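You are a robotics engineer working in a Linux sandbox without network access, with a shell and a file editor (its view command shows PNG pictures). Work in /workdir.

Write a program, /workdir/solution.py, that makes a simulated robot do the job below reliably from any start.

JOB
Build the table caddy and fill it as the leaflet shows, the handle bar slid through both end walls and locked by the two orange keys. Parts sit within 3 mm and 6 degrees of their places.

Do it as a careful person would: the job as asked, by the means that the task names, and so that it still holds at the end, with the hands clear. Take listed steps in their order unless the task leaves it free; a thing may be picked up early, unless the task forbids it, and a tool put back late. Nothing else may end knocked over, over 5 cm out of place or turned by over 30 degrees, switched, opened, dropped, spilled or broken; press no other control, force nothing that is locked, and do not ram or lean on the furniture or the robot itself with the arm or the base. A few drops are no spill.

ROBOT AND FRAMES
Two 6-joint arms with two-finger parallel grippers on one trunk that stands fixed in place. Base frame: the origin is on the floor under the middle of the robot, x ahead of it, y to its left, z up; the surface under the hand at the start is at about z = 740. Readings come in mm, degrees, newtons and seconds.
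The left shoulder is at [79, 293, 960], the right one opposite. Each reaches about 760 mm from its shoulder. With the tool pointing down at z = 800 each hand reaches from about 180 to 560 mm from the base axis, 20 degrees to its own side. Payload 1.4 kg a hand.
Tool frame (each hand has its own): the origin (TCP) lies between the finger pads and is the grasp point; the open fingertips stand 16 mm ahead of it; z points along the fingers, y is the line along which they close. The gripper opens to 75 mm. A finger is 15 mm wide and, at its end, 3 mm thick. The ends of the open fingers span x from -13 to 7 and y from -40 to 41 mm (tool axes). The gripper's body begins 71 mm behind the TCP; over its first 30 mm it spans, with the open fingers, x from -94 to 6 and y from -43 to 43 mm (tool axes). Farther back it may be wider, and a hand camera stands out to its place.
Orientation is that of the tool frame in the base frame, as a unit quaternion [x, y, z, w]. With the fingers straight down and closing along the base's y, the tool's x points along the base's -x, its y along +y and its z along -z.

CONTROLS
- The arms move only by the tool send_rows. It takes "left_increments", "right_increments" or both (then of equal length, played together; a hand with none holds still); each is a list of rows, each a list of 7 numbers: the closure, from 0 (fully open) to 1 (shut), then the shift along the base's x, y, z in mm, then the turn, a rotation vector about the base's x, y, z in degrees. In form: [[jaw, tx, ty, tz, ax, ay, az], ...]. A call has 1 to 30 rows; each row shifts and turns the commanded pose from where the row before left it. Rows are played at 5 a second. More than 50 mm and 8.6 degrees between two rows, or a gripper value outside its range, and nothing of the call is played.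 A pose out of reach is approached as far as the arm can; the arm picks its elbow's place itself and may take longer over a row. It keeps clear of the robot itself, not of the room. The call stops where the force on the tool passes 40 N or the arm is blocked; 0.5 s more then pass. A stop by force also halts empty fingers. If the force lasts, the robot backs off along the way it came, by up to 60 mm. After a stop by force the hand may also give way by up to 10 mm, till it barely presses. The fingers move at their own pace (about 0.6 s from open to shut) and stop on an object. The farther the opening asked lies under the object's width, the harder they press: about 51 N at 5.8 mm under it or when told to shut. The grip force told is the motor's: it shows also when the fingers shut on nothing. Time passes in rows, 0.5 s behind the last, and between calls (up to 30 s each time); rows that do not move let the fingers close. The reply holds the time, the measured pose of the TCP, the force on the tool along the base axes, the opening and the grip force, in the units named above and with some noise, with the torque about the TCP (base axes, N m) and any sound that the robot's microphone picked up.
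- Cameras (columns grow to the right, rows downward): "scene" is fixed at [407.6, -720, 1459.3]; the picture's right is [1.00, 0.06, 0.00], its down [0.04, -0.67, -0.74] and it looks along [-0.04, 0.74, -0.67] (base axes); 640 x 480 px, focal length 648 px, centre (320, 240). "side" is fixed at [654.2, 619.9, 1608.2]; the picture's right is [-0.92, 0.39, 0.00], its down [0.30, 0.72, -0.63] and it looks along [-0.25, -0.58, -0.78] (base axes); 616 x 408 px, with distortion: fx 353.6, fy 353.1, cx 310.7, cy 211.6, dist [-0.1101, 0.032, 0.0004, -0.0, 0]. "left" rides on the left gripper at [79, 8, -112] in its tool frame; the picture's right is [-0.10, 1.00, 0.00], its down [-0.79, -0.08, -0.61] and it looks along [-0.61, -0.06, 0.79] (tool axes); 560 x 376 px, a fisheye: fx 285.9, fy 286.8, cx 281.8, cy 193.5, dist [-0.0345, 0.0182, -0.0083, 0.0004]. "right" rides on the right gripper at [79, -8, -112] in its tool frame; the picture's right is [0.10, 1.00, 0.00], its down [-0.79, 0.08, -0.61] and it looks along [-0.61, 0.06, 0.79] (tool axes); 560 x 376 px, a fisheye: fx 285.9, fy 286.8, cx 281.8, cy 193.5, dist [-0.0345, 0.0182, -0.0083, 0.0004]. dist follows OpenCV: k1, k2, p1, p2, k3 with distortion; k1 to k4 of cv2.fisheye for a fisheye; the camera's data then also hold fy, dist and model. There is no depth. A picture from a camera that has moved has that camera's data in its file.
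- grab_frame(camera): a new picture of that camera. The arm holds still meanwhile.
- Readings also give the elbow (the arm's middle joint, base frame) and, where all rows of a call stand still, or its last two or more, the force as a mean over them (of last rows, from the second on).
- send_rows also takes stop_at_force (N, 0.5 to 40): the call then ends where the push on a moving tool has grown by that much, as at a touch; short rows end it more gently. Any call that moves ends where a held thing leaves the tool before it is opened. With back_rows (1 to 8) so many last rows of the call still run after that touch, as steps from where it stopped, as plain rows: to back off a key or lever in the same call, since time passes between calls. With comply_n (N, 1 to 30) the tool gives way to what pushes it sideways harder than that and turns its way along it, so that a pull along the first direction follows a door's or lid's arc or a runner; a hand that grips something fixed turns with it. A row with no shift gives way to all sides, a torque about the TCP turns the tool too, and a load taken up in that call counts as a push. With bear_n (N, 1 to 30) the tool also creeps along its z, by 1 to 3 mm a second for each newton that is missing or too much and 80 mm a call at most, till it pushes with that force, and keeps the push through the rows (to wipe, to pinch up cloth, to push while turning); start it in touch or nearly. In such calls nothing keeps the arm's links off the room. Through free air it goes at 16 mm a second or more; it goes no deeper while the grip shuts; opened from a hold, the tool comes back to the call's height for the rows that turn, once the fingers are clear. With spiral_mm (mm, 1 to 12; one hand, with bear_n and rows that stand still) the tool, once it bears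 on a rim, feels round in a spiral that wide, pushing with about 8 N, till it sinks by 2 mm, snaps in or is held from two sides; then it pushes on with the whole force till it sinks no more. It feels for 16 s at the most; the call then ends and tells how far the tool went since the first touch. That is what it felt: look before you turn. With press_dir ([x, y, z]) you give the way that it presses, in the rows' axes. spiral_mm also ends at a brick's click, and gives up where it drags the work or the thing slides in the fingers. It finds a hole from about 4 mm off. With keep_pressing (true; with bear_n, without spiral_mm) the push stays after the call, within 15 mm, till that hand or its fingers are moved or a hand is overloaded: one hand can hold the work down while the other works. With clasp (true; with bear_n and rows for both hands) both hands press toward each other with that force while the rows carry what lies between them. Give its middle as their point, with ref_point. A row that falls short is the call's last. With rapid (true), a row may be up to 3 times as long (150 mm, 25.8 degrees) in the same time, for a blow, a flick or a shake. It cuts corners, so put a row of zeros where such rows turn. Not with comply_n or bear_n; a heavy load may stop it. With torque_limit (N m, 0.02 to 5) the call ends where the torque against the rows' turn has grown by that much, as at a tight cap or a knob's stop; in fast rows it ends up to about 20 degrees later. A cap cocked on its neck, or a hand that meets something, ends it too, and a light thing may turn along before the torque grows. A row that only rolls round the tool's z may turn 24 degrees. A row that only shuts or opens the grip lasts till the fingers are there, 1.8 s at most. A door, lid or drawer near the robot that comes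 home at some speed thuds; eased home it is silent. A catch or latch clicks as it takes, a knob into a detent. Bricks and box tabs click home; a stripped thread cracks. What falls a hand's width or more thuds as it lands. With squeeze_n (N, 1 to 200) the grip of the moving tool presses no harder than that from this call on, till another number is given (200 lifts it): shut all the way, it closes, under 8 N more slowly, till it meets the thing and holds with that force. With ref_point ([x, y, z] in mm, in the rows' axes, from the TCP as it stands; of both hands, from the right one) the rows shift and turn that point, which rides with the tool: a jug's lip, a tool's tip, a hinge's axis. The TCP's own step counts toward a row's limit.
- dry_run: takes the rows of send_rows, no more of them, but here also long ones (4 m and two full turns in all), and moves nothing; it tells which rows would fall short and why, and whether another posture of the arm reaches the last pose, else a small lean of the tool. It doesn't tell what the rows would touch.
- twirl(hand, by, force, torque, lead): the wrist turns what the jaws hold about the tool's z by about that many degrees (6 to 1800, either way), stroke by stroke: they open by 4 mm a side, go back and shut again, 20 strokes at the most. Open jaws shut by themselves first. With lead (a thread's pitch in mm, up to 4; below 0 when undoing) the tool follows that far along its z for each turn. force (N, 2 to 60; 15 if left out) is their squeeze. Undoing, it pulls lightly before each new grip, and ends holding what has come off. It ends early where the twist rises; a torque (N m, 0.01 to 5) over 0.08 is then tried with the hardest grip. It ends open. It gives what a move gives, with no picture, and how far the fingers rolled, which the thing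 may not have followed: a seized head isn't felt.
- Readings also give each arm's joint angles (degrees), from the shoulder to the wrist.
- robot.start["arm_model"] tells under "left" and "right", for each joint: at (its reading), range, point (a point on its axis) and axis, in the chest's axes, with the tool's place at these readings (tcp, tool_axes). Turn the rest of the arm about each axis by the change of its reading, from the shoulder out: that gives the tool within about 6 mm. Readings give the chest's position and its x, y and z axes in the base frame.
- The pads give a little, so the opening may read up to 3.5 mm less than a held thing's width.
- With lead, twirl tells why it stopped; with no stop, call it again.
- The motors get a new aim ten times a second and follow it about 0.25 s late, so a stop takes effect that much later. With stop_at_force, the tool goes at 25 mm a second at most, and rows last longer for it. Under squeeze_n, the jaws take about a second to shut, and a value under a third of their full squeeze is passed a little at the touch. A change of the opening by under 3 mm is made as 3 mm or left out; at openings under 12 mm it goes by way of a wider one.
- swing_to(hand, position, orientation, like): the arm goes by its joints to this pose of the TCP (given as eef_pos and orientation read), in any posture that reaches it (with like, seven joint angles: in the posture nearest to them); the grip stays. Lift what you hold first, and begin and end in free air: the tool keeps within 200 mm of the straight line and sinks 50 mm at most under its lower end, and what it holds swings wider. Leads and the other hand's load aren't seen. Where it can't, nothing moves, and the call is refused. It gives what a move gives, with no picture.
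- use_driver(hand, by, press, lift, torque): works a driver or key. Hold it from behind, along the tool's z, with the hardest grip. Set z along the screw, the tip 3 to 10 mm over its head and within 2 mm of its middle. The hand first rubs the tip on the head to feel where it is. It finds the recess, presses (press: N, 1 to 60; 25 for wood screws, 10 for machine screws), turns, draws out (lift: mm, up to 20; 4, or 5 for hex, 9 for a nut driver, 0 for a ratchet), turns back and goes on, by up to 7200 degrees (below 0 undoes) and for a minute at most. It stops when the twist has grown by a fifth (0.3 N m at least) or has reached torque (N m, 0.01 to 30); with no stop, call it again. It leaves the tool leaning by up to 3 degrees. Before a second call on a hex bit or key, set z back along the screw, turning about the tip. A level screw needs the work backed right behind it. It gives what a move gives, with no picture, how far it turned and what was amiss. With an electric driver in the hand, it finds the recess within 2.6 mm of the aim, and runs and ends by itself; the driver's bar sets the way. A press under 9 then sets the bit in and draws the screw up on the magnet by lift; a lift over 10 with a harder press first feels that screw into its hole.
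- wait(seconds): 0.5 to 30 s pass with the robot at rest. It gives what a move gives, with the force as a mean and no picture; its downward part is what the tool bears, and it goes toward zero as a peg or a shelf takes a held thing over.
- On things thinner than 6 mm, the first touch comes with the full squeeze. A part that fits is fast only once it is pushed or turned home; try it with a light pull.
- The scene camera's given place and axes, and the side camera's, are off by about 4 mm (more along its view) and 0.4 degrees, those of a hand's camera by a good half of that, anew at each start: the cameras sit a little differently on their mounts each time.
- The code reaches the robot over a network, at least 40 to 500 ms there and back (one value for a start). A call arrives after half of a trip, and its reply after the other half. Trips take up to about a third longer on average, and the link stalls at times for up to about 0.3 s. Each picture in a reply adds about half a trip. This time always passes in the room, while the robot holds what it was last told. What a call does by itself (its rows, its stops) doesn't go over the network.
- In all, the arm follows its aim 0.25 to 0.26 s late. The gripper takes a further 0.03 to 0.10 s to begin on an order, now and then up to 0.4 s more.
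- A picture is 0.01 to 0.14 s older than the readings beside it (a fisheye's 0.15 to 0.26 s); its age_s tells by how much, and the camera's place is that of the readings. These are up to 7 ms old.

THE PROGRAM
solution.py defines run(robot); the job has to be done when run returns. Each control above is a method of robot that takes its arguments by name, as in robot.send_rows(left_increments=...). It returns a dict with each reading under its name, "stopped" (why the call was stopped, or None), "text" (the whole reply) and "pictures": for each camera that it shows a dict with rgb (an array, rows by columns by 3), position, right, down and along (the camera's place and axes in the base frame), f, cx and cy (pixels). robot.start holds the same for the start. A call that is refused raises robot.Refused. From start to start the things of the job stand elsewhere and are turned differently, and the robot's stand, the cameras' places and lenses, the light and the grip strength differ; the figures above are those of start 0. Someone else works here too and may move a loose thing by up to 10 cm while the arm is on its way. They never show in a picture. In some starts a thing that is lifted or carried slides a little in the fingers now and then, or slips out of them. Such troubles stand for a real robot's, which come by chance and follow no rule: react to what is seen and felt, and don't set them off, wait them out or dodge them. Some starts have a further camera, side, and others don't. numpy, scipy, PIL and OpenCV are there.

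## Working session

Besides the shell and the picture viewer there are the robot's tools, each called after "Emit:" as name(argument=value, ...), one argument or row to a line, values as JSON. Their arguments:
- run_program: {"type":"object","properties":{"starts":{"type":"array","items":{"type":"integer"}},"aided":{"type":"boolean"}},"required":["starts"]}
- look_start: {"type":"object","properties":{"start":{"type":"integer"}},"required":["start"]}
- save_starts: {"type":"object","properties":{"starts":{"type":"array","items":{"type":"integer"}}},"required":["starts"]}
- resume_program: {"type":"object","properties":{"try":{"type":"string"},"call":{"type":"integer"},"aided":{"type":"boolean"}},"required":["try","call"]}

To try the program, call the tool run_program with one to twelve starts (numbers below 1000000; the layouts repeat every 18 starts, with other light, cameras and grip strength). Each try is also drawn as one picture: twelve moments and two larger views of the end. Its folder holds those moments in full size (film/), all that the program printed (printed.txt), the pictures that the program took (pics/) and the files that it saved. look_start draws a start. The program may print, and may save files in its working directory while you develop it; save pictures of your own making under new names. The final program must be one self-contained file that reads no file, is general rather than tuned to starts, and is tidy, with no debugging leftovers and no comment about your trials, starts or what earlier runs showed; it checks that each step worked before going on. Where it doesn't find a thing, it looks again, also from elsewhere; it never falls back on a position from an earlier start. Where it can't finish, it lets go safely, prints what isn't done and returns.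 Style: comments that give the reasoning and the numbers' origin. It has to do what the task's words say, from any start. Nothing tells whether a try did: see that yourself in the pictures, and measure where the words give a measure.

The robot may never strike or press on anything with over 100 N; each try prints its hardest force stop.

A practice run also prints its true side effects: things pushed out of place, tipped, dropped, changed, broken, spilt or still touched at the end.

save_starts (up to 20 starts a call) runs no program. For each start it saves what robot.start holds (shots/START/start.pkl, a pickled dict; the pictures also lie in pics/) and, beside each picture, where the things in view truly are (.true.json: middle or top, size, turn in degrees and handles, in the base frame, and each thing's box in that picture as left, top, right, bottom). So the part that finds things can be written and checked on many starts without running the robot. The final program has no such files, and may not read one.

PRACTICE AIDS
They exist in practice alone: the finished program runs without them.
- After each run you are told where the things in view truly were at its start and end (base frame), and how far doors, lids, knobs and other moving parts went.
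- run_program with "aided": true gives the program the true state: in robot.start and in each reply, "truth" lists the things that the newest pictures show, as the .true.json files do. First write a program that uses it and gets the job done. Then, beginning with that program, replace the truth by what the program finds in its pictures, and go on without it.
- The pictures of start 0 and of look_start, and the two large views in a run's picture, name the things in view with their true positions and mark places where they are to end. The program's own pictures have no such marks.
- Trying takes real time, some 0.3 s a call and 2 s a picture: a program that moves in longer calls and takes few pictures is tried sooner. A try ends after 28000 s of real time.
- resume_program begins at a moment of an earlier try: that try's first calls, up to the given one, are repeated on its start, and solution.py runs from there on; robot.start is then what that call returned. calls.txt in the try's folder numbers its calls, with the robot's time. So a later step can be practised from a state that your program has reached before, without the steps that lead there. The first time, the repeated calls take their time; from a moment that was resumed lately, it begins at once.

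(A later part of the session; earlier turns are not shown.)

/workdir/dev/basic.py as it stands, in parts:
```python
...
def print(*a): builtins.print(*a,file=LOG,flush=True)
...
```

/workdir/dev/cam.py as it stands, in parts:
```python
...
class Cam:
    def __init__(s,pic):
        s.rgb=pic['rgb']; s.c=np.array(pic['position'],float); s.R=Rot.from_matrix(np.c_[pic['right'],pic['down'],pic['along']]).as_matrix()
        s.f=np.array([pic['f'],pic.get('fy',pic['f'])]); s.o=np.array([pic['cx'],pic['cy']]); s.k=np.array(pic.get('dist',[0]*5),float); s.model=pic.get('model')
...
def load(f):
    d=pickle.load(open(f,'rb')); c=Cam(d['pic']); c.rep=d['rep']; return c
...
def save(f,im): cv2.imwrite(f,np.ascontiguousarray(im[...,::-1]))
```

View /workdir/tmp/a.png

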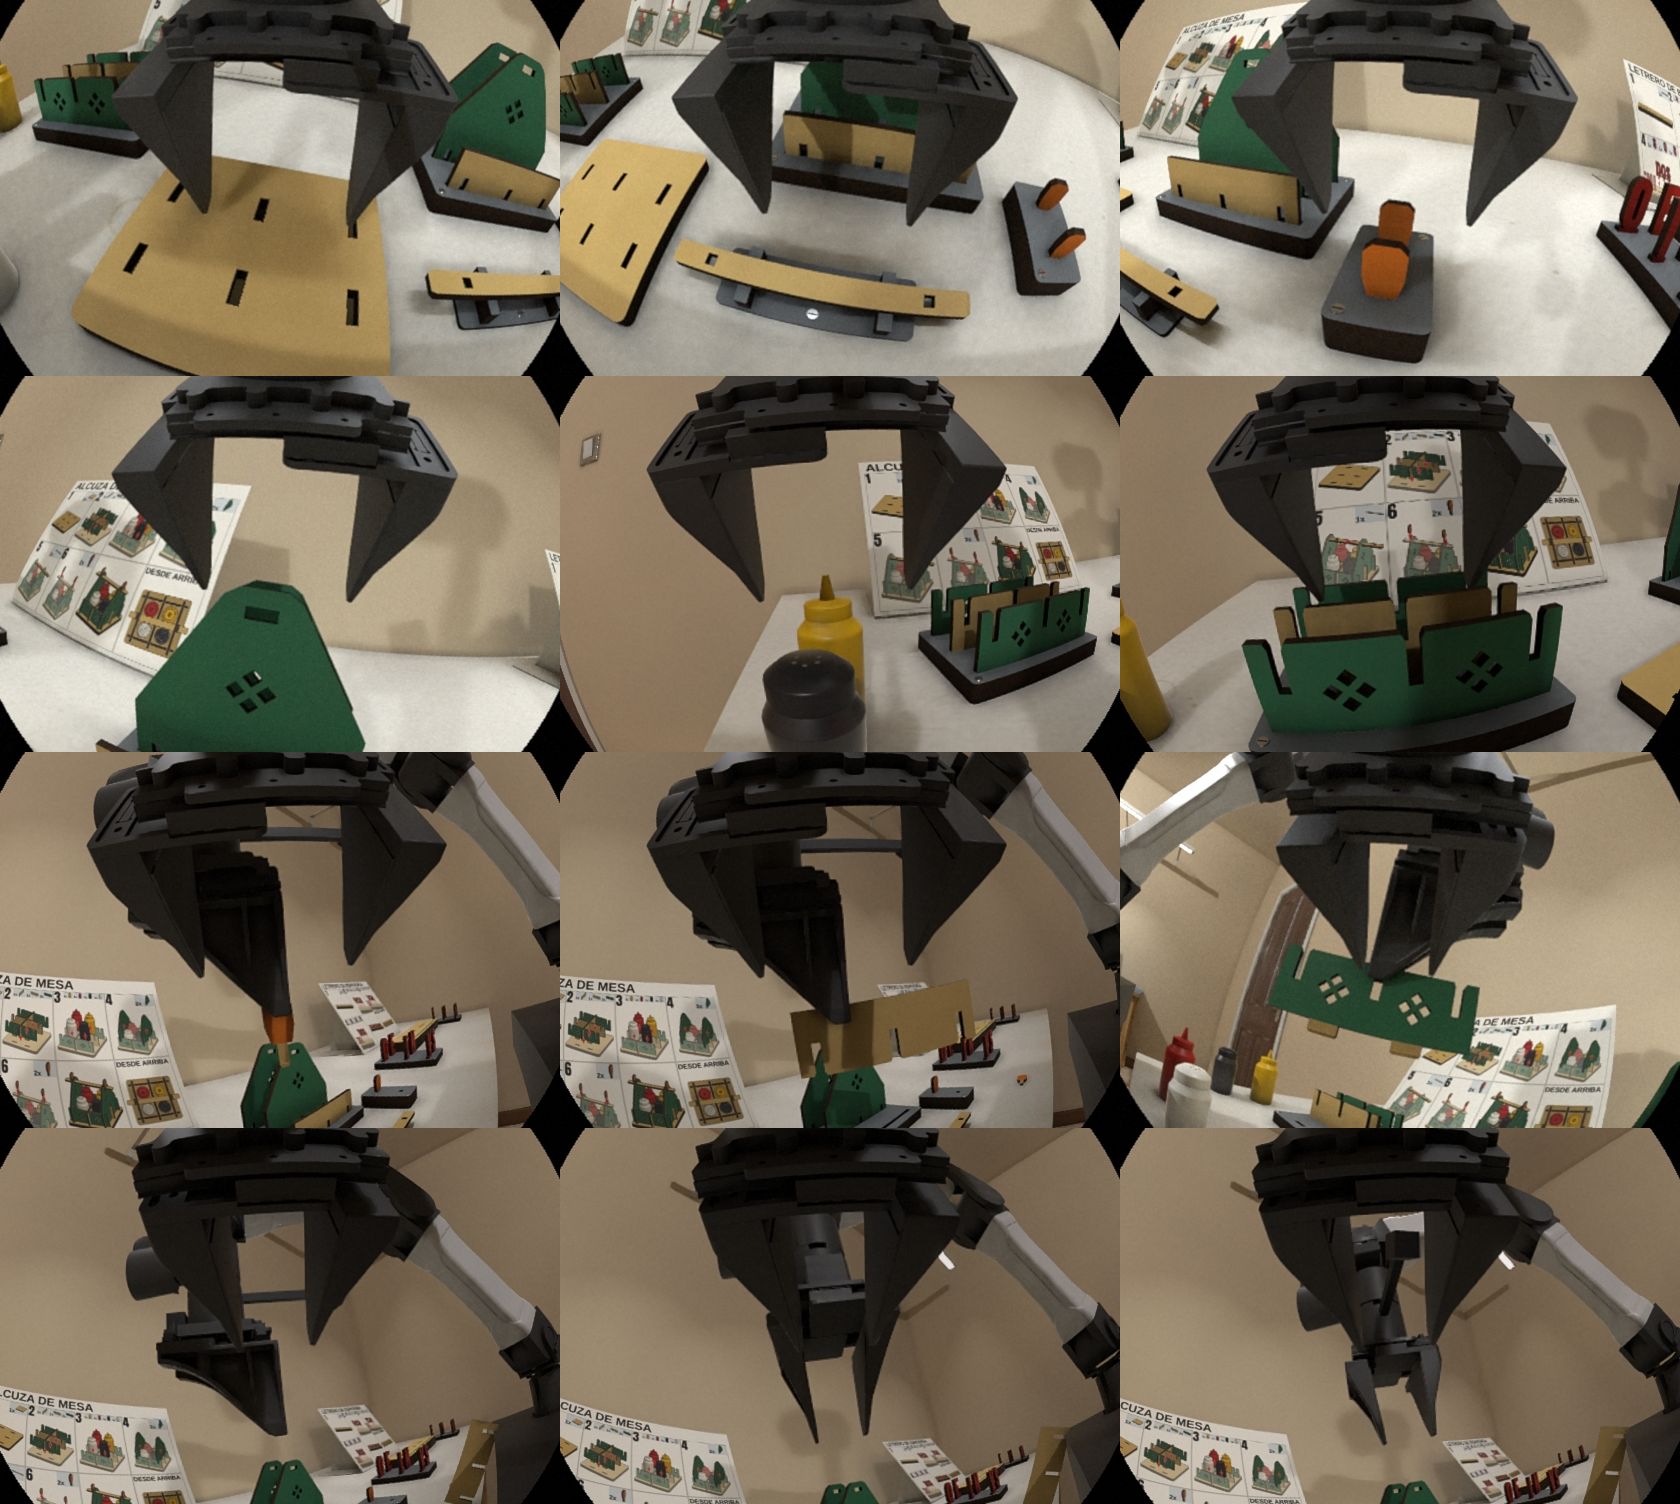

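```bash
cd /workdir
python3 - <<'E'
import sys; sys.path.insert(0,'dev')
from cam import *
from scipy.optimize import least_squares
D='runs/006_start4/'
ims=[]
for n,b in [('sideb1',(140,175,380,315)),('srack0',(110,190,470,376)),('erack0',(125,195,375,376)),('keyh0',(230,240,330,330)),('cross0',(220,220,420,335)),('bar0',(105,225,420,345))]:
    c=load(D+n+'.pkl'); im=np.ascontiguousarray(c.rgb[::-1,::-1])[b[1]:b[3],b[0]:b[2]]; s=min(800/im.shape[1],480/im.shape[0])
    im=cv2.resize(im,None,fx=s,fy=s,interpolation=cv2.INTER_CUBIC); im=(255*(im/255.)**0.7).astype(np.uint8)
    o=np.zeros((480,800,3),np.uint8); o[:im.shape[0],:im.shape[1]]=im[:480,:800]; ims.append(o)
save('tmp/a.png',np.vstack([np.hstack(ims[i:i+2]) for i in (0,2,4)]))
E
```

```text
(no output)
```

View /workdir/tmp/a.png

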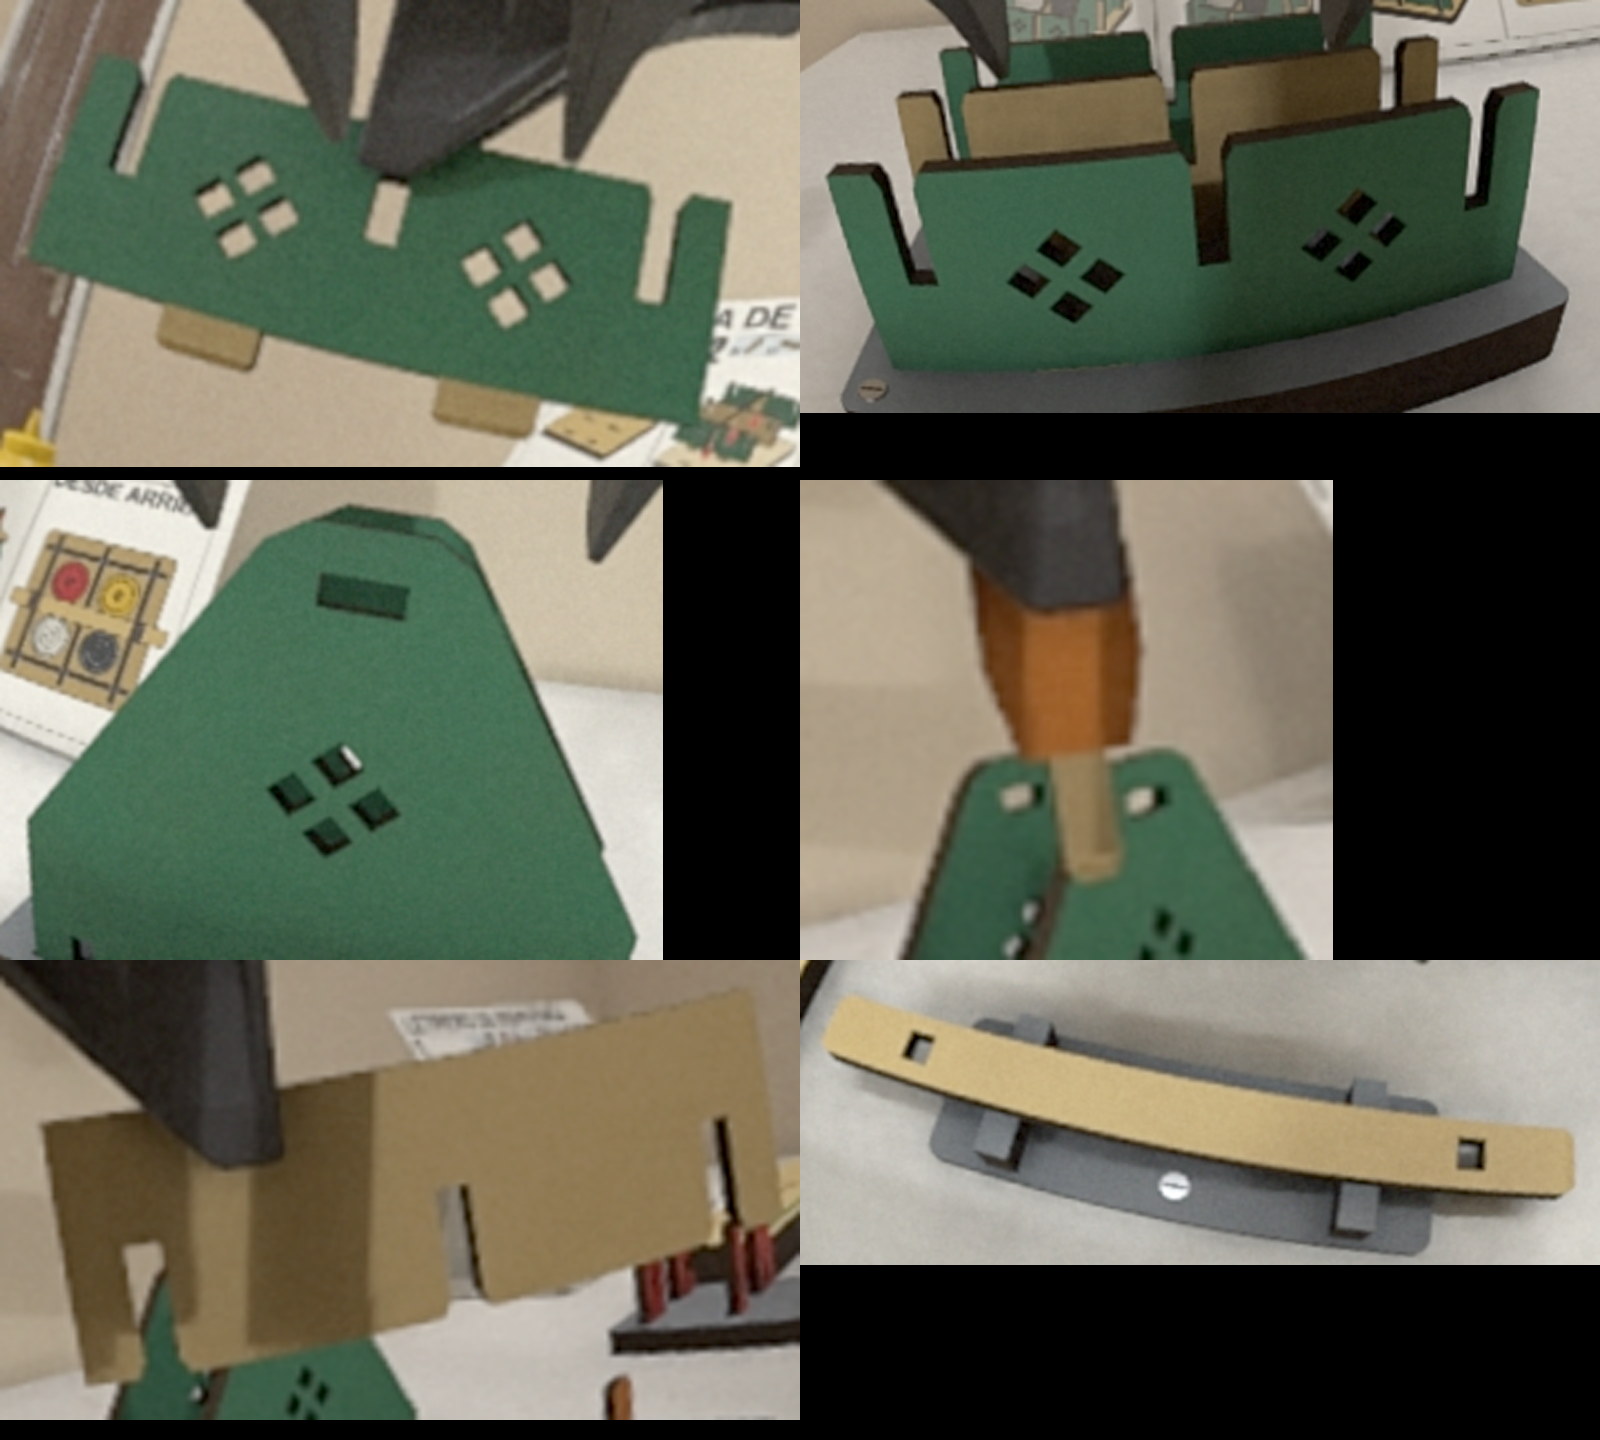

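```bash
cd /workdir; cat > dev/s00_math.py <<'E'
import numpy as np
import cv2
from scipy.spatial import ConvexHull
from scipy.spatial.transform import Rotation

# ---------------------------------------------------------------- poses (4 x 4, mm; angles in degrees)

X, Y, Z = np.eye(3)
DOWN = np.diag([-1.0, 1.0, -1.0])   # the tool's axes with the fingers straight down


def turn(vector):
    """Rotation matrix of a rotation vector in radians."""
    angle = np.sqrt(vector[0] ** 2 + vector[1] ** 2 + vector[2] ** 2)
    if angle < 1e-12:
        return np.eye(3)
    x, y, z = vector[0] / angle, vector[1] / angle, vector[2] / angle
    k = np.array([[0, -z, y], [z, 0, -x], [-y, x, 0]])
    return np.eye(3) + np.sin(angle) * k + (1 - np.cos(angle)) * (k @ k)


def rot(axis, degrees):
    return turn(np.radians(degrees) * np.asarray(axis, float))


def rotvec(r):
    """Rotation vector (radians) of a rotation matrix."""
    v = np.array([r[2, 1] - r[1, 2], r[0, 2] - r[2, 0], r[1, 0] - r[0, 1]]) / 2
    sine, cosine = np.sqrt(v @ v), (r[0, 0] + r[1, 1] + r[2, 2] - 1) / 2
    if cosine < -0.99:
        return Rotation.from_matrix(r).as_rotvec()
    return v if sine < 1e-9 else v * np.arctan2(sine, cosine) / sine


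def pose(place=(0, 0, 0), r=None):
    t = np.eye(4)
    t[:3, 3] = place
    if r is not None:
        t[:3, :3] = r
    return t


def level(x, y, z, yaw=0.0):
    return pose((x, y, z), rot(Z, yaw))


def inv(t):
    return pose(-t[:3, :3].T @ t[:3, 3], t[:3, :3].T)


def put(t, points):
    return np.asarray(points, float) @ t[:3, :3].T + t[:3, 3]


def shifted(t, by):
    return pose(t[:3, 3] + by, t[:3, :3])


def yaw_of(t):
    return np.degrees(np.arctan2(t[1, 0], t[0, 0]))


def wrap(degrees, period=360.0):
    return (degrees + period / 2) % period - period / 2


def unit(v):
    return v / (np.linalg.norm(v, axis=-1, keepdims=True) + 1e-12)


def gap(a, b):
    """Shift (mm) and rotation vector (degrees) that lead from pose a to pose b."""
    return b[:3, 3] - a[:3, 3], np.degrees(rotvec(b[:3, :3] @ a[:3, :3].T))


def blend(a, b, share):
    shift, spin = gap(a, b)
    return pose(a[:3, 3] + share * shift, turn(np.radians(share * spin)) @ a[:3, :3])


def nudge(six):
    """The pose that shifts by six[:3] (mm) and turns by six[3:] (degrees)."""
    return pose(six[:3], turn(np.radians(six[3:])))


def twists(t):
    """Columns: how space moves (shift at the origin, turn) for each of nudge's six numbers at pose t."""
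    r, g = t[:3, :3], np.zeros((6, 6))
    g[:3, :3] = r
    g[3:, 3:] = np.radians(r)
    g[:3, 3:] = np.cross(t[:3, 3], g[3:, 3:].T).T
    return g
E
cat > dev/s10_shapes.py <<'E'
from s00_math import *

# ---------------------------------------------------------------- the parts' shapes

NOTHING, GREEN, WOOD, ORANGE, GREY, CUT, HIDDEN = range(7)   # CUT: the dark laser-cut edges


class Plate:
    """An outline with holes, cut from a sheet that spans low..high along its normal."""

    def __init__(self, loops, low, high, paint, upright=False, bare_below=-1e9, step=3.0):
        self.low, self.high, self.paint, self.bare_below = low, high, paint, bare_below
        self.axes = pose(r=np.c_[X, Z, -Y] if upright else np.eye(3))
        self.loops = []
        for i, loop in enumerate(loops):   # material lies to the left of each side
            loop = np.array(loop, float)
            area = np.sum(loop[:, 0] * np.roll(loop[:, 1], -1) - loop[:, 1] * np.roll(loop[:, 0], -1))
            self.loops.append(loop if (area > 0) == (i == 0) else loop[::-1])
        self.start = np.vstack(self.loops)
        self.side = np.vstack([np.roll(loop, -1, 0) - loop for loop in self.loops])
        self.box = np.array([[*self.start.min(0), low], [*self.start.max(0), high]])
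        self.mask = np.zeros(np.int32((self.box[1, 1::-1] - self.box[0, 1::-1]) * 8 + 2), np.uint8)
        cv2.fillPoly(self.mask, [np.int32(np.round((loop - self.box[0, :2]) * 128)) for loop in self.loops], 1, shift=4)
        self.marks = self._edge_marks(step)

    def _edge_marks(self, step):
        """Points along all edges: place, direction, the two faces' normals, the first face's paint."""
        marks = []
        for index, (start, side) in enumerate(zip(self.start, self.side)):
            length = np.linalg.norm(side)
            if length < 4:
                continue
            count = max(2, int(length / step))
            along = np.r_[side / length, 0]
            for share in (1 + (length - 2) * (np.arange(count) + 0.5) / count) / length:
                a, b = start + share * side
                paint = WOOD if b < self.bare_below else self.paint
                for height, sign in ((self.low, -1), (self.high, 1)):
                    marks.append([a, b, height, *along, 0, 0, sign, along[1], -along[0], 0, paint, index])
        outward = unit(np.c_[self.side[:, 1], -self.side[:, 0]])[:len(self.loops[0])]
        for corner, after, before in zip(self.loops[0], outward, np.roll(outward, 1, 0)):
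            if before[0] * after[1] - before[1] * after[0] > 0.05:
                for share in (0.35, 0.65):
                    height = self.low + share * (self.high - self.low)
                    marks.append([*corner, height, 0, 0, 1, *before, 0, *after, 0, CUT, -1])
        return np.array(marks)

    def cast(self, eye, rays):
        """Distance and paint at which each ray (in the plate's axes) meets the plate."""
        far, paint = np.full(len(rays), np.inf), np.zeros(len(rays), int)
        ends = (self.box[:, None] - eye) / np.where(np.abs(rays) < 1e-9, 1e-9, rays)
        enter, leave = ends.min(0), ends.max(0)
        near = np.flatnonzero((enter.max(1) < leave.min(1)) & (leave.min(1) > 0))
        if len(near) == 0:
            return far, paint
        d, enter, leave = rays[near, :2], enter[near, 2], leave[near, 2]
        spot = eye[:2] + enter[:, None] * d
        cell = np.int32(np.clip(np.round((spot - self.box[0, :2]) * 8), -1, np.array(self.mask.shape[::-1]) - 1))
        on_face = (self.mask[cell[:, 1], cell[:, 0]] > 0) & (cell.min(1) >= 0) & (enter > 0)
        far[near[on_face]] = enter[on_face]
        paint[near[on_face]] = np.where(spot[on_face, 1] < self.bare_below, WOOD, self.paint)
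        near, d, enter, leave = near[~on_face], d[~on_face], enter[~on_face], leave[~on_face]
        offset = self.start - eye[:2]
        det = np.outer(d[:, 0], self.side[:, 1]) - np.outer(d[:, 1], self.side[:, 0])
        det[det == 0] = 1e-12
        t = (offset[:, 0] * self.side[:, 1] - offset[:, 1] * self.side[:, 0]) / det
        share = (np.outer(d[:, 1], offset[:, 0]) - np.outer(d[:, 0], offset[:, 1])) / det
        hit = (share >= 0) & (share <= 1) & (t > np.maximum(enter, 0)[:, None]) & (t < leave[:, None])
        far[near] = np.where(hit, t, np.inf).min(1, initial=np.inf)
        paint[near] = np.where(np.isfinite(far[near]), CUT, NOTHING)
        return far, paint


class Lump:
    """A convex solid that only hides what lies behind it."""
    axes, marks = np.eye(4), None

    def __init__(self, corners):
        self.corners = np.array(corners, float)
        self.faces = np.unique(ConvexHull(self.corners).equations.round(6), axis=0)

    def cast(self, eye, rays):
        slope = rays @ self.faces[:, :3].T
        t = -(self.faces[:, :3] @ eye + self.faces[:, 3]) / np.where(slope == 0, 1e-12, slope)
        enter, leave = np.where(slope < 0, t, -np.inf).max(1), np.where(slope < 0, np.inf, t).min(1)
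        hit = (enter < leave) & (enter > 0)
        return np.where(hit, enter, np.inf), np.where(hit, HIDDEN, NOTHING)


def oblong(x, y, width, height):
    return [(x + i * width / 2, y + j * height / 2) for i, j in ((-1, -1), (1, -1), (1, 1), (-1, 1))]


def rounded(width, height, radius):
    arcs = [(np.array(corner), np.radians(180 + 90 * i + np.array([0, 22.5, 45, 67.5, 90])))
            for i, corner in enumerate(oblong(0, 0, width - 2 * radius, height - 2 * radius))]
    return np.vstack([corner + radius * np.c_[np.cos(a), np.sin(a)] for corner, a in arcs])


def notches(mouth, root):
    """The three chamfered notches along an edge, from -x to +x."""
    half, lead = SLOT / 2, np.sign(root - mouth) * 2.5
    shape = [(-half - 1.5, mouth), (-half, mouth + lead), (-half, root), (half, root), (half, mouth + lead), (half + 1.5, mouth)]
    return [(x + dx, z) for x in (-PITCH, 0, PITCH) for dx, z in shape]


def diamonds(x, z, spread, size):
    return [[(x + i * spread + k * size, z + j * spread + m * size) for k, m in ((1, 0), (0, 1), (-1, 0), (0, -1))]
            for i, j in ((1, 0), (0, 1), (-1, 0), (0, -1))]


def mirrored(half):
    return half + [(-x, z) for x, z in half[::-1]]


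PITCH, SLOT = 56.0, 6.6
BAR_Z, KEY_X = 125.0, 63.0
TABS = [(x + dx, z) for x in (-28, 28) for dx, z in ((-10, 0), (-10, -7), (-9, -9), (9, -9), (10, -7), (10, 0))]
TABBED = [(-70, 0)] + TABS + [(70, 0), (70, 48)] + notches(48, 24)[::-1] + [(-70, 48)]
SIDE_WALL = Plate([TABBED] + diamonds(-28, 24, 7, 4) + diamonds(28, 24, 7, 4), -3, 3, GREEN, True, -0.01)
DIVIDER = Plate([TABBED], -3, 3, WOOD, True)
CROSS = Plate([[(-70, 0)] + notches(0, 24) + [(70, 0), (70, 48), (-70, 48)]], -3, 3, WOOD, True)
END_WALL = Plate([notches(0, 24) + mirrored([(70, 0), (70, 54), (19, 131), (9, 138)]), oblong(0, BAR_Z, 17, 7)]
                 + diamonds(0, 82, 8, 4.6), -3, 3, GREEN, True)
BAR = Plate([[(x, y) for x, y in mirrored([(87, -8), (89, -6), (89, 6), (87, 8)])], oblong(-KEY_X, 0, 6.6, 7.6), oblong(KEY_X, 0, 6.6, 7.6)],
            -3, 3, WOOD)
KEY = Plate([mirrored([(2.5, -15), (3.5, -13), (3.5, 0), (6.5, 0), (10, 14), (10, 26), (5, 32)])], -3, 3, ORANGE, True, -0.01, step=2)
BASE = Plate([rounded(150, 150, 8)] + [oblong(x, y, 20.6, SLOT) for x in (-28, 28) for y in (-PITCH, 0, PITCH)], -12, 0, WOOD)
RACK = Plate([rounded(160, 124, 6)], -18, 0, GREY, step=5)
KEY_BLOCK = Plate([rounded(44, 84, 6)], -22, 0, GREY)
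E
cat > dev/s20_view.py <<'E'
from s10_shapes import *

# ---------------------------------------------------------------- pictures and edges


def soft(value, none, full):
    return np.clip((value - none) / (full - none), 0, 1)


class View:
    """One picture with its lens, and how well each pixel matches each paint."""

    def __init__(self, picture):
        self.told = pose(picture["position"], Rotation.from_matrix(
            np.c_[picture["right"], picture["down"], picture["along"]]).as_matrix())
        self.pose = self.told
        self.focal = np.array([picture["f"], picture.get("fy", picture["f"])], float)
        self.centre = np.array([picture["cx"], picture["cy"]], float)
        self.dist = np.r_[picture.get("dist", []), np.zeros(5)][:5]
        self.fisheye = picture.get("model") == "fisheye"
        self.raw = np.asarray(picture["rgb"])[..., :3].astype(np.float32)
        self.size = np.array(self.raw.shape[1::-1])

    def pixels(self, points):
        p = (np.asarray(points, float) - self.pose[:3, 3]) @ self.pose[:3, :3]
        k = self.dist
        if self.fisheye:
            radius = np.hypot(p[..., 0], p[..., 1]) + 1e-9
            angle = np.arctan2(radius, p[..., 2])
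            a2 = np.minimum(angle, 1.3) ** 2
            flat = p[..., :2] * (angle * (1 + a2 * (k[0] + a2 * (k[1] + a2 * (k[2] + a2 * k[3])))) / radius)[..., None]
        else:
            flat = p[..., :2] / np.maximum(p[..., 2:], 1e-3)
            r2 = np.minimum(np.sum(flat ** 2, -1, keepdims=True), 1.5)
            flat = flat * (1 + r2 * (k[0] + r2 * (k[1] + r2 * k[4])))
        return flat * self.focal + self.centre

    def rays(self, pixels):
        flat = (np.asarray(pixels, float) - self.centre) / self.focal
        seen = np.linalg.norm(flat, axis=-1, keepdims=True) + 1e-9
        a, k = seen, self.dist
        for _ in range(5):
            a2 = a * a
            a = seen / (1 + a2 * (k[0] + a2 * (k[1] + a2 * ((k[2] + a2 * k[3]) if self.fisheye else k[4]))))
        angle = a if self.fisheye else np.arctan(a)
        return np.concatenate([flat / seen * np.sin(angle), np.cos(angle)], -1) @ self.pose[:3, :3].T

    def inside(self, pixels, margin=4):
        # a fisheye's picture ends in a circle of about 300 px
        return (np.all((pixels > margin) & (pixels < self.size - 1 - margin), -1)
                & (np.linalg.norm(pixels - self.centre, axis=-1) < (290 if self.fisheye else 1e4)))

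    def balance(self, white):
        """Judge the colours against `white`, the colour of the lit table top."""
        self.white = white
        image = self.raw / np.float32(white)
        red, green, blue = cv2.split(image)
        self.signs = np.stack([green - red, red - blue, image.mean(2)])
        red, green, blue = cv2.split(cv2.GaussianBlur(image, (0, 0), 0.6) + 0.02)
        self.warm, self.cool, self.bright = warm, cool, bright = np.log(red / green), np.log(blue / green), green
        self.match = np.zeros((HIDDEN + 1,) + green.shape, np.float32)
        self.match[GREEN] = soft(warm, -0.1, -0.3)
        self.match[WOOD] = soft(cool, -0.2, -0.35) * soft(warm, -0.05, 0.05) * soft(warm, 0.5, 0.35) * soft(bright, 0.1, 0.18)
        self.match[ORANGE] = soft(cool, -0.3, -0.5) * soft(warm, 0.3, 0.45) * soft(bright, 0.06, 0.12)
        self.match[GREY] = (soft(np.abs(warm), 0.25, 0.15) * soft(np.abs(cool), 0.25, 0.15)
                            * soft(bright, 0.12, 0.2) * soft(bright, 0.75, 0.6))
        self.match[CUT] = soft(bright, 0.36, 0.24) * soft(warm, -0.2, -0.05)

    def lookup(self, maps, which, pixels):
        cell = np.int32(np.clip(pixels + 0.5, 0, self.size - 1))
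        return maps[which, cell[..., 1], cell[..., 0]]

    def cast(self, bodies, rays):
        """Distance and paint of the nearest body along each ray."""
        far, paint = np.full(len(rays), np.inf), np.zeros(len(rays), int)
        for shape, place in bodies:
            back = inv(place @ shape.axes)
            distance, colour = shape.cast(put(back, self.pose[:3, 3]), rays @ back[:3, :3].T)
            nearer = distance < far
            far[nearer], paint[nearer] = distance[nearer], colour[nearer]
        return far, paint

    def edges(self, bodies):
        """The edge points that should show: body, place, direction (its own paint on a known side), paint, sign."""
        eye, found = self.pose[:3, 3], []
        for index, (shape, place) in enumerate(bodies):
            if shape.marks is None:
                continue
            frame, marks = place @ shape.axes, shape.marks
            sight = unit(put(inv(frame), eye) - marks[:, :3])
            face, flank = np.sum(sight * marks[:, 6:9], 1), np.sum(sight * marks[:, 9:12], 1)
            corner = marks[:, 12] == CUT
            shown = np.where(corner, face * flank < 0, (face > 0) | (flank > 0))
            paint = np.where(face > 0, marks[:, 12], CUT)
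            # a step from the edge onto the face that shows
            inward = -np.where((face > 0)[:, None], marks[:, 9:12], marks[:, 6:9])
            found.append(np.c_[np.full(len(marks), index), put(frame, marks[:, :3]), marks[:, 3:6] @ frame[:3, :3].T,
                               inward @ frame[:3, :3].T, paint, marks[:, 13]][shown])
        found = np.vstack(found)
        found = found[self.inside(self.pixels(found[:, 1:4]))]
        points = found[:, 1:4]
        at = self.pixels(points)
        along = self.pixels(points + found[:, 4:7]) - at
        normal = unit(np.c_[along[:, 1], -along[:, 0]])
        flip = -np.sign(np.sum(normal * (self.pixels(points + 0.1 * found[:, 7:10]) - at), 1))
        normal *= flip[:, None]
        probes = at + np.array([-0.4, -1.8, 0.6, 1.8])[:, None, None] * normal
        far, paints = (a.reshape(4, -1) for a in self.cast(bodies, self.rays(probes.reshape(-1, 2))))
        paint, distance = found[:, 10].astype(int), np.linalg.norm(points - eye, axis=1)
        clear = ((np.abs(far[0] - distance) < 6) & (paints[0] == paint) & (paints[1] == paint) & (far[2] > distance - 3)
                 & (np.linalg.norm(along, axis=1) > 0.25) & np.all((paints[2:] != paint) & (paints[2:] != HIDDEN), 0))
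        # Which of the three signs (green, yellow, light) falls across the edge. The first two are
        # nil for both the cut edges and the table, so a thin strip of cut edge doesn't mislead them.
        sign = np.select([paint == GREEN, (paint == WOOD) | (paint == ORANGE)], [0, 1], 2)
        sense = np.where((paint == CUT) | ((paint == GREY) & (paints[3] == NOTHING)), -1.0, 1.0)
        clear &= (sign < 2) | ((paints[2] == paints[3]) & np.isin(paints[3], (NOTHING, CUT)))
        return dict(body=found[clear, 0].astype(int), point=points[clear], along=found[clear, 4:7] * flip[clear, None],
                    paint=paint[clear], sign=sign[clear], sense=sense[clear], side=found[clear, 11].astype(int))

    def normals(self, points, along):
        at = self.pixels(points)
        step = self.pixels(points + along) - at
        return at, unit(np.c_[step[:, 1], -step[:, 0]])

    def seek(self, edges, points, along, reach):
        """Search across each edge, `reach` px either way: its pixel, normal, offset found and trust (0..1)."""
        at, normal = self.normals(points, along)
        steps = np.arange(-np.ceil(reach) - 2, np.ceil(reach) + 2.1, 0.5)
        line = np.float32(at[:, None] + steps[:, None] * normal[:, None])
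        sideways = np.float32(np.c_[normal[:, 1], -normal[:, 0]])[:, None]
        profile = np.zeros(line.shape[:2], np.float32)
        for sign in np.unique(edges["sign"]):
            rows = edges["sign"] == sign
            for side in (-0.8, 0, 0.8):   # three lines side by side, against the grain of the picture
                profile[rows] += cv2.remap(self.signs[sign], line[rows] + side * sideways[rows], None, cv2.INTER_LINEAR,
                                           borderMode=cv2.BORDER_REPLICATE) / 3
        fall = (profile[:, 2:-6] + profile[:, 3:-5] - profile[:, 5:-3] - profile[:, 6:-2]) / 2 * edges["sense"][:, None]
        match = self.lookup(self.match, edges["paint"][:, None], line)
        inner = np.maximum(match[:, 1:-7], match[:, :-8])
        outer = np.minimum(match[:, 7:-1], match[:, 8:])
        trust = inner * (1 - 0.8 * outer) * soft(fall, 0.008, 0.04)
        trust[:, 1:-1] *= (fall[:, 1:-1] >= fall[:, :-2]) & (fall[:, 1:-1] > fall[:, 2:])
        trust[:, [0, -1]] = 0
        steps = steps[4:-4]
        best = np.clip(np.argmax(trust * np.sqrt(np.abs(fall)) * np.exp(-(steps / reach) ** 2), 1), 1, len(steps) - 2)
        rows = np.arange(len(at))
        before, peak, after = fall[rows, best - 1], fall[rows, best], fall[rows, best + 1]
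        offset = steps[best] + 0.25 * np.clip((after - before) / np.maximum(2 * peak - before - after, 1e-6), -1, 1)
        return at, normal, offset, trust[rows, best] * self.inside(at + offset[:, None] * normal, 2)

    def slopes(self, points, normal):
        """How far each point moves along its normal (px) for a twist of its body."""
        at = self.pixels(points)
        push = np.stack([np.sum((self.pixels(points + 0.1 * axis) - at) * normal, 1) for axis in (X, Y, Z)], 1) / 0.1
        return np.c_[push, np.cross(points, push)]

    def slide(self, edges, reach, rolls=(0,), scales=(1,)):
        """The shift, roll and scale in the picture at which most edges have their paint inside and not outside."""
        pick = np.unique(np.int32(np.linspace(0, len(edges["paint"]) - 1, 250)))
        at, normal = self.normals(edges["point"][pick], edges["along"][pick])
        paint, middle = edges["paint"][pick], at.mean(0)
        span = np.arange(-reach, reach + 0.1, 2.0)
        shifts = np.float32(np.stack(np.meshgrid(span, span), -1).reshape(-1, 1, 2))
        best = (-np.inf,)
        for roll in rolls:
            for scale in scales:
                r = rot(Z, roll)[:2, :2]
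                moved = np.float32(middle + scale * (at - middle) @ r.T) + shifts
                out = np.float32(2.5 * normal @ r.T)
                score = np.mean(self.lookup(self.match, paint, moved - out) * (1 - self.lookup(self.match, paint, moved + out)), 1)
                i = np.argmax(score - 0.02 * np.linalg.norm(shifts[:, 0], axis=1) / reach)
                if score[i] > best[0]:
                    best = (score[i], pick, moved[i])
        return best
E
cat > dev/tools.py <<'E'
"""dev only: free-camera fits and drawing"""
import pickle
from s20_view import *
def save(f,im): cv2.imwrite(f,np.ascontiguousarray(np.uint8(np.clip(im,0,255))[...,::-1]))
def white_of(v):
    px=v.raw[::4,::4].reshape(-1,3); l=px.mean(1); sat=(px.max(1)-px.min(1))/(px.max(1)+1)
    ok=(l>np.percentile(l,60))&(px.max(1)<250); s=sat[ok]; p=px[ok][s<=np.percentile(s,40)]
    return np.median(p,0)
def load(f):
    d=pickle.load(open(f,'rb')); v=View(d['pic']); v.rep=d['rep']; v.balance(white_of(v)); return v
def tw(six):
    return pose(six[:3],turn(six[3:]))
def free_fit(v,bodies,coarse=40,sig=(30,6),rolls=(-6,-3,0,3,6),scales=(.94,1,1.06),reaches=(8,5,3,2,2)):
    T0=v.pose.copy(); x=np.zeros(6); Pi=np.diag(1/np.array([sig[0]]*3+[sig[1]]*3)**2)
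    if coarse:
        e=v.edges(bodies); sc,pick,goal=v.slide(e,coarse,rolls,scales); P=e['point'][pick]
        for it in range(4):
            at=v.pixels(P); Jm=-np.vstack([v.slopes(P,np.tile(n,(len(P),1))) for n in np.eye(2)])@twists(v.pose); r=(goal-at).T.ravel()
            x+=np.linalg.solve(Jm.T@Jm/400+Pi,Jm.T@r/400-Pi@x); v.pose=T0@nudge(x)
    for reach in reaches:
        e=v.edges(bodies); at,n,off,w=v.seek(e,e['point'],e['along'],reach); goal=at+off[:,None]*n
        for it in range(4):
            r=np.sum((goal-v.pixels(e['point']))*n,1); ww=w/(1+(r/(0.25*reach))**2)/0.25
            Jm=-v.slopes(e['point'],n)@twists(v.pose)
            H=Jm.T@(Jm*ww[:,None])+Pi; x+=np.linalg.solve(H,Jm.T@(ww*r)-Pi@x); v.pose=T0@nudge(x)
    e['r']=np.sum((goal-v.pixels(e['point']))*n,1); e['w']=w; e['n']=n; e['cov']=np.linalg.inv(H); return e
def draw(v,bodies,e=None,s=2,crop=None,rot180=True,lines=True):
    im=cv2.resize(np.uint8(255*(v.raw/255)**.8),None,fx=s,fy=s,interpolation=cv2.INTER_CUBIC)
    def P(p): return tuple(np.int32(np.round(((p+.5)*s-.5)*16)).tolist())
    for sh,pl in bodies:
        if sh.marks is None and lines:
            h=ConvexHull(sh.corners); px=v.pixels(put(pl,np.array([a+(b-a)*t for sx in h.simplices for a,b in zip(sh.corners[sx],sh.corners[np.roll(sx,1)]) for t in np.linspace(0,1,8)])))
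            if np.abs(px).max()<3000: cv2.polylines(im,[cv2.convexHull(np.int32(px*s))],True,(0,160,255),1)
    if e is None: e=v.edges(bodies)
    at=v.pixels(e['point'])
    for i,p in enumerate(at):
        c=(255,0,255) if 'r' not in e else (255,0,0) if e['w'][i]<.3 else (0,255,255) if abs(e['r'][i])<.7 else (255,0,255)
        cv2.circle(im,P(p),12,c,-1,cv2.LINE_AA,4)
        if 'r' in e and e['w'][i]>=.3 and abs(e['r'][i])>=.7: cv2.line(im,P(p),P(p+e['n'][i]*e['r'][i]),c,1,cv2.LINE_AA,4)
    if rot180: im=np.ascontiguousarray(im[::-1,::-1])
    if crop: im=im[crop[1]*s:crop[3]*s,crop[0]*s:crop[2]*s]
    return im
def mont(ims,n):
    h=max(i.shape[0] for i in ims); w=max(i.shape[1] for i in ims); M=np.zeros((h*((len(ims)+n-1)//n),w*n,3),np.uint8)
    for j,i in enumerate(ims): M[h*(j//n):h*(j//n)+i.shape[0],w*(j%n):w*(j%n)+i.shape[1]]=i
    return M
def rectify(v,T,ru,rv_,s=6):
    U,V=np.meshgrid(np.arange(ru[0],ru[1],1/s),np.arange(rv_[1],rv_[0],-1/s))
    uv=np.float32(v.pixels(put(T,np.stack([U,V,0*U],-1))))
    im=np.uint8(255*np.clip(cv2.remap(v.raw,uv,None,cv2.INTER_CUBIC)/255,0,1)**.75)
    for a in range(int(np.ceil(ru[0]/5))*5,int(ru[1]),5):
        x=int(round((a-ru[0])*s))
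        if a%10==0: cv2.putText(im,str(a),(x-8,12),0,0.4,(255,0,255),1)
        for b in range(int(np.ceil(rv_[0]/5))*5,int(rv_[1]),5):
            y=int(round((rv_[1]-b)*s)); cv2.circle(im,(x,y),1 if a%10==0 and b%10==0 else 0,(0,255,255),-1)
    for b in range(int(np.ceil(rv_[0]/10))*10,int(rv_[1]),10):
        y=int(round((rv_[1]-b)*s)); cv2.putText(im,str(b),(2,y+4),0,0.4,(255,0,255),1)
    return im
E
cat > tmp/f1.py <<'E'
import sys,time; sys.path.insert(0,'dev')
from tools import *
D='runs/006_start4/'
left=[(SIDE_WALL,level(425,200,758,-90)),(DIVIDER,level(470,200,758,-90)),(SIDE_WALL,level(515,200,758,-90)),(RACK,level(470,200,758,-90))]
right=[(CROSS,level(425,-205,746,-90)),(END_WALL,level(470,-205,746,-90)),(END_WALL,level(515,-205,746,-90)),(RACK,level(470,-205,758,-90))]
bar=[(BAR,level(325,-180,758,-90))]; keys=[(KEY,level(363,-345,762,-90)),(KEY,level(407,-345,762,-90)),(KEY_BLOCK,level(385,-345,762,-90))]
base=[(BASE,level(339,6,752,180))]
if __name__=='__main__':
  ims=[]
  for n,b in [('srack1',left),('erack1',right),('cbase1',base),('key1',keys+bar+right)]:
    v=load(D+n+'.pkl'); t=time.time(); e=free_fit(v,b); print(n,v.white,time.time()-t,len(e['r']),np.mean((e['w']>.3)&(abs(e['r'])<.7)),[x.round(1) for x in gap(v.told,v.pose)])
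    ims.append(draw(v,b,e,2,(70,110,490,376)))
  save('tmp/a.png',mont(ims,2))
E
python3 tmp/f1.py
```

```text
srack1 [189. 182. 170.] 0.32915663719177246 628 0.695859872611465 [array([ 2.4,  2.2, -2.2]), array([ 0.2,  1.7, -1.1])]
erack1 [235. 232. 220.] 0.2917206287384033 315 0.5428571428571428 [array([ 1.1, -8.3,  1.5]), array([-4.1,  1.8,  1.9])]
cbase1 [197. 195. 185.] 0.22438502311706543 317 0.6340694006309149 [array([11. , -4.4,  5.5]), array([-3.8, -1.5,  3.6])]
key1 [209. 207. 196.] 0.25734424591064453 330 0.43636363636363634 [array([-5.3,  7.6,  3. ]), array([-4.2,  3.1,  3.4])]
```

View /workdir/tmp/a.png

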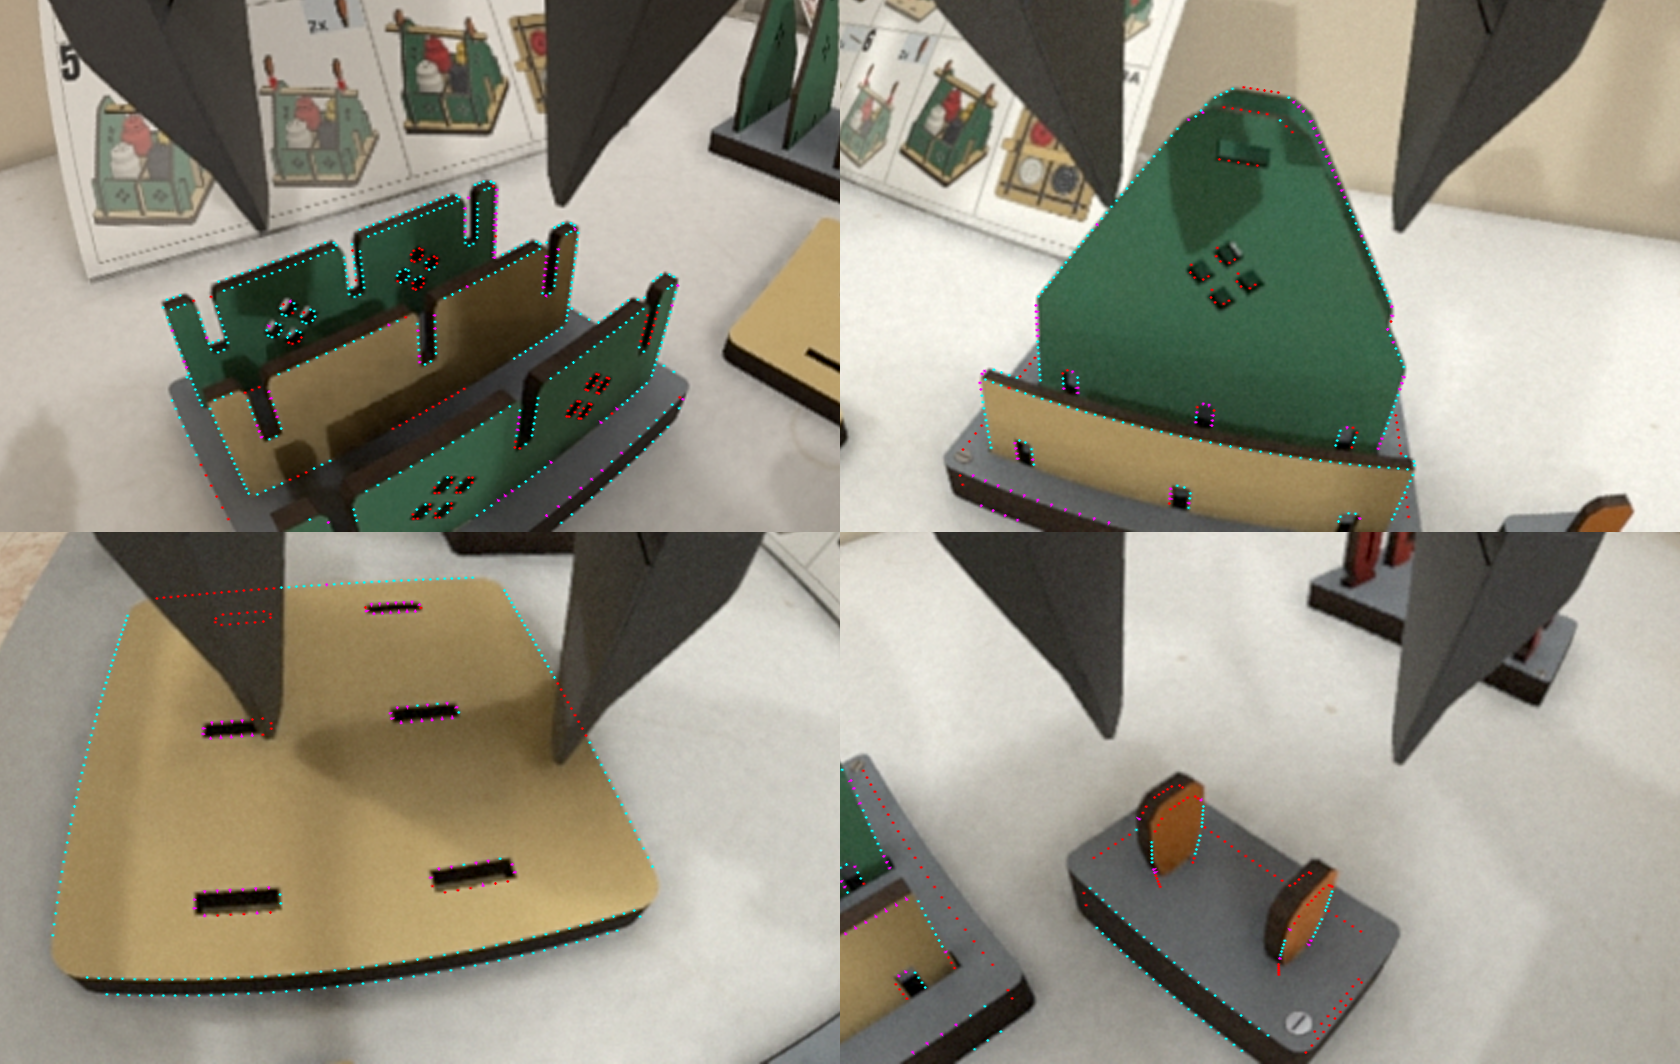

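```bash
cd /workdir; cat > tmp/f2.py <<'E'
import sys; sys.path.insert(0,'tmp')
from f1 import *
UP=pose(r=np.c_[X,Z,-Y])
ims=[]
v=load(D+'key0.pkl'); e=free_fit(v,right[:3]+bar); print(np.mean((e['w']>.3)&(abs(e['r'])<.7)))
ims.append(rectify(v,level(360,-345,762,-90)@UP,(-30,30),(-30,40),7))
ims.append(rectify(v,level(385,-345,758,-90),(-40,40),(-60,60),4))
v=load(D+'bar0.pkl'); e=free_fit(v,right[:3]+bar+base); print(np.mean((e['w']>.3)&(abs(e['r'])<.7)))
ims.append(rectify(v,level(325,-180,761,0),(-30,30),(-95,30),4))
v=load(D+'erack0.pkl'); e=free_fit(v,right[:3]); print(np.mean((e['w']>.3)&(abs(e['r'])<.7)))
ims.append(rectify(v,level(467,-205,746,-90)@UP,(-30,30),(65,140),7))
v=load('runs/005_start4/end_held.pkl'); e=free_fit(v,[right[0],right[2]]+bar); print(np.mean((e['w']>.3)&(abs(e['r'])<.7)))
ims.append(rectify(v,level(440,-250,758,0),(-140,110),(-140,140),1.8))
v=load('runs/005_start4/side_held.pkl'); e=free_fit(v,left[1:]); print(np.mean((e['w']>.3)&(abs(e['r'])<.7)))
ims.append(rectify(v,level(470,200,758,0),(-80,80),(-90,90),2.8))
save('tmp/a.png',mont(ims,3))
E
python3 tmp/f2.py
```

```text
0.36795774647887325
0.4895287958115183
0.45390070921985815
0.6130952380952381
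0.7272727272727273
```

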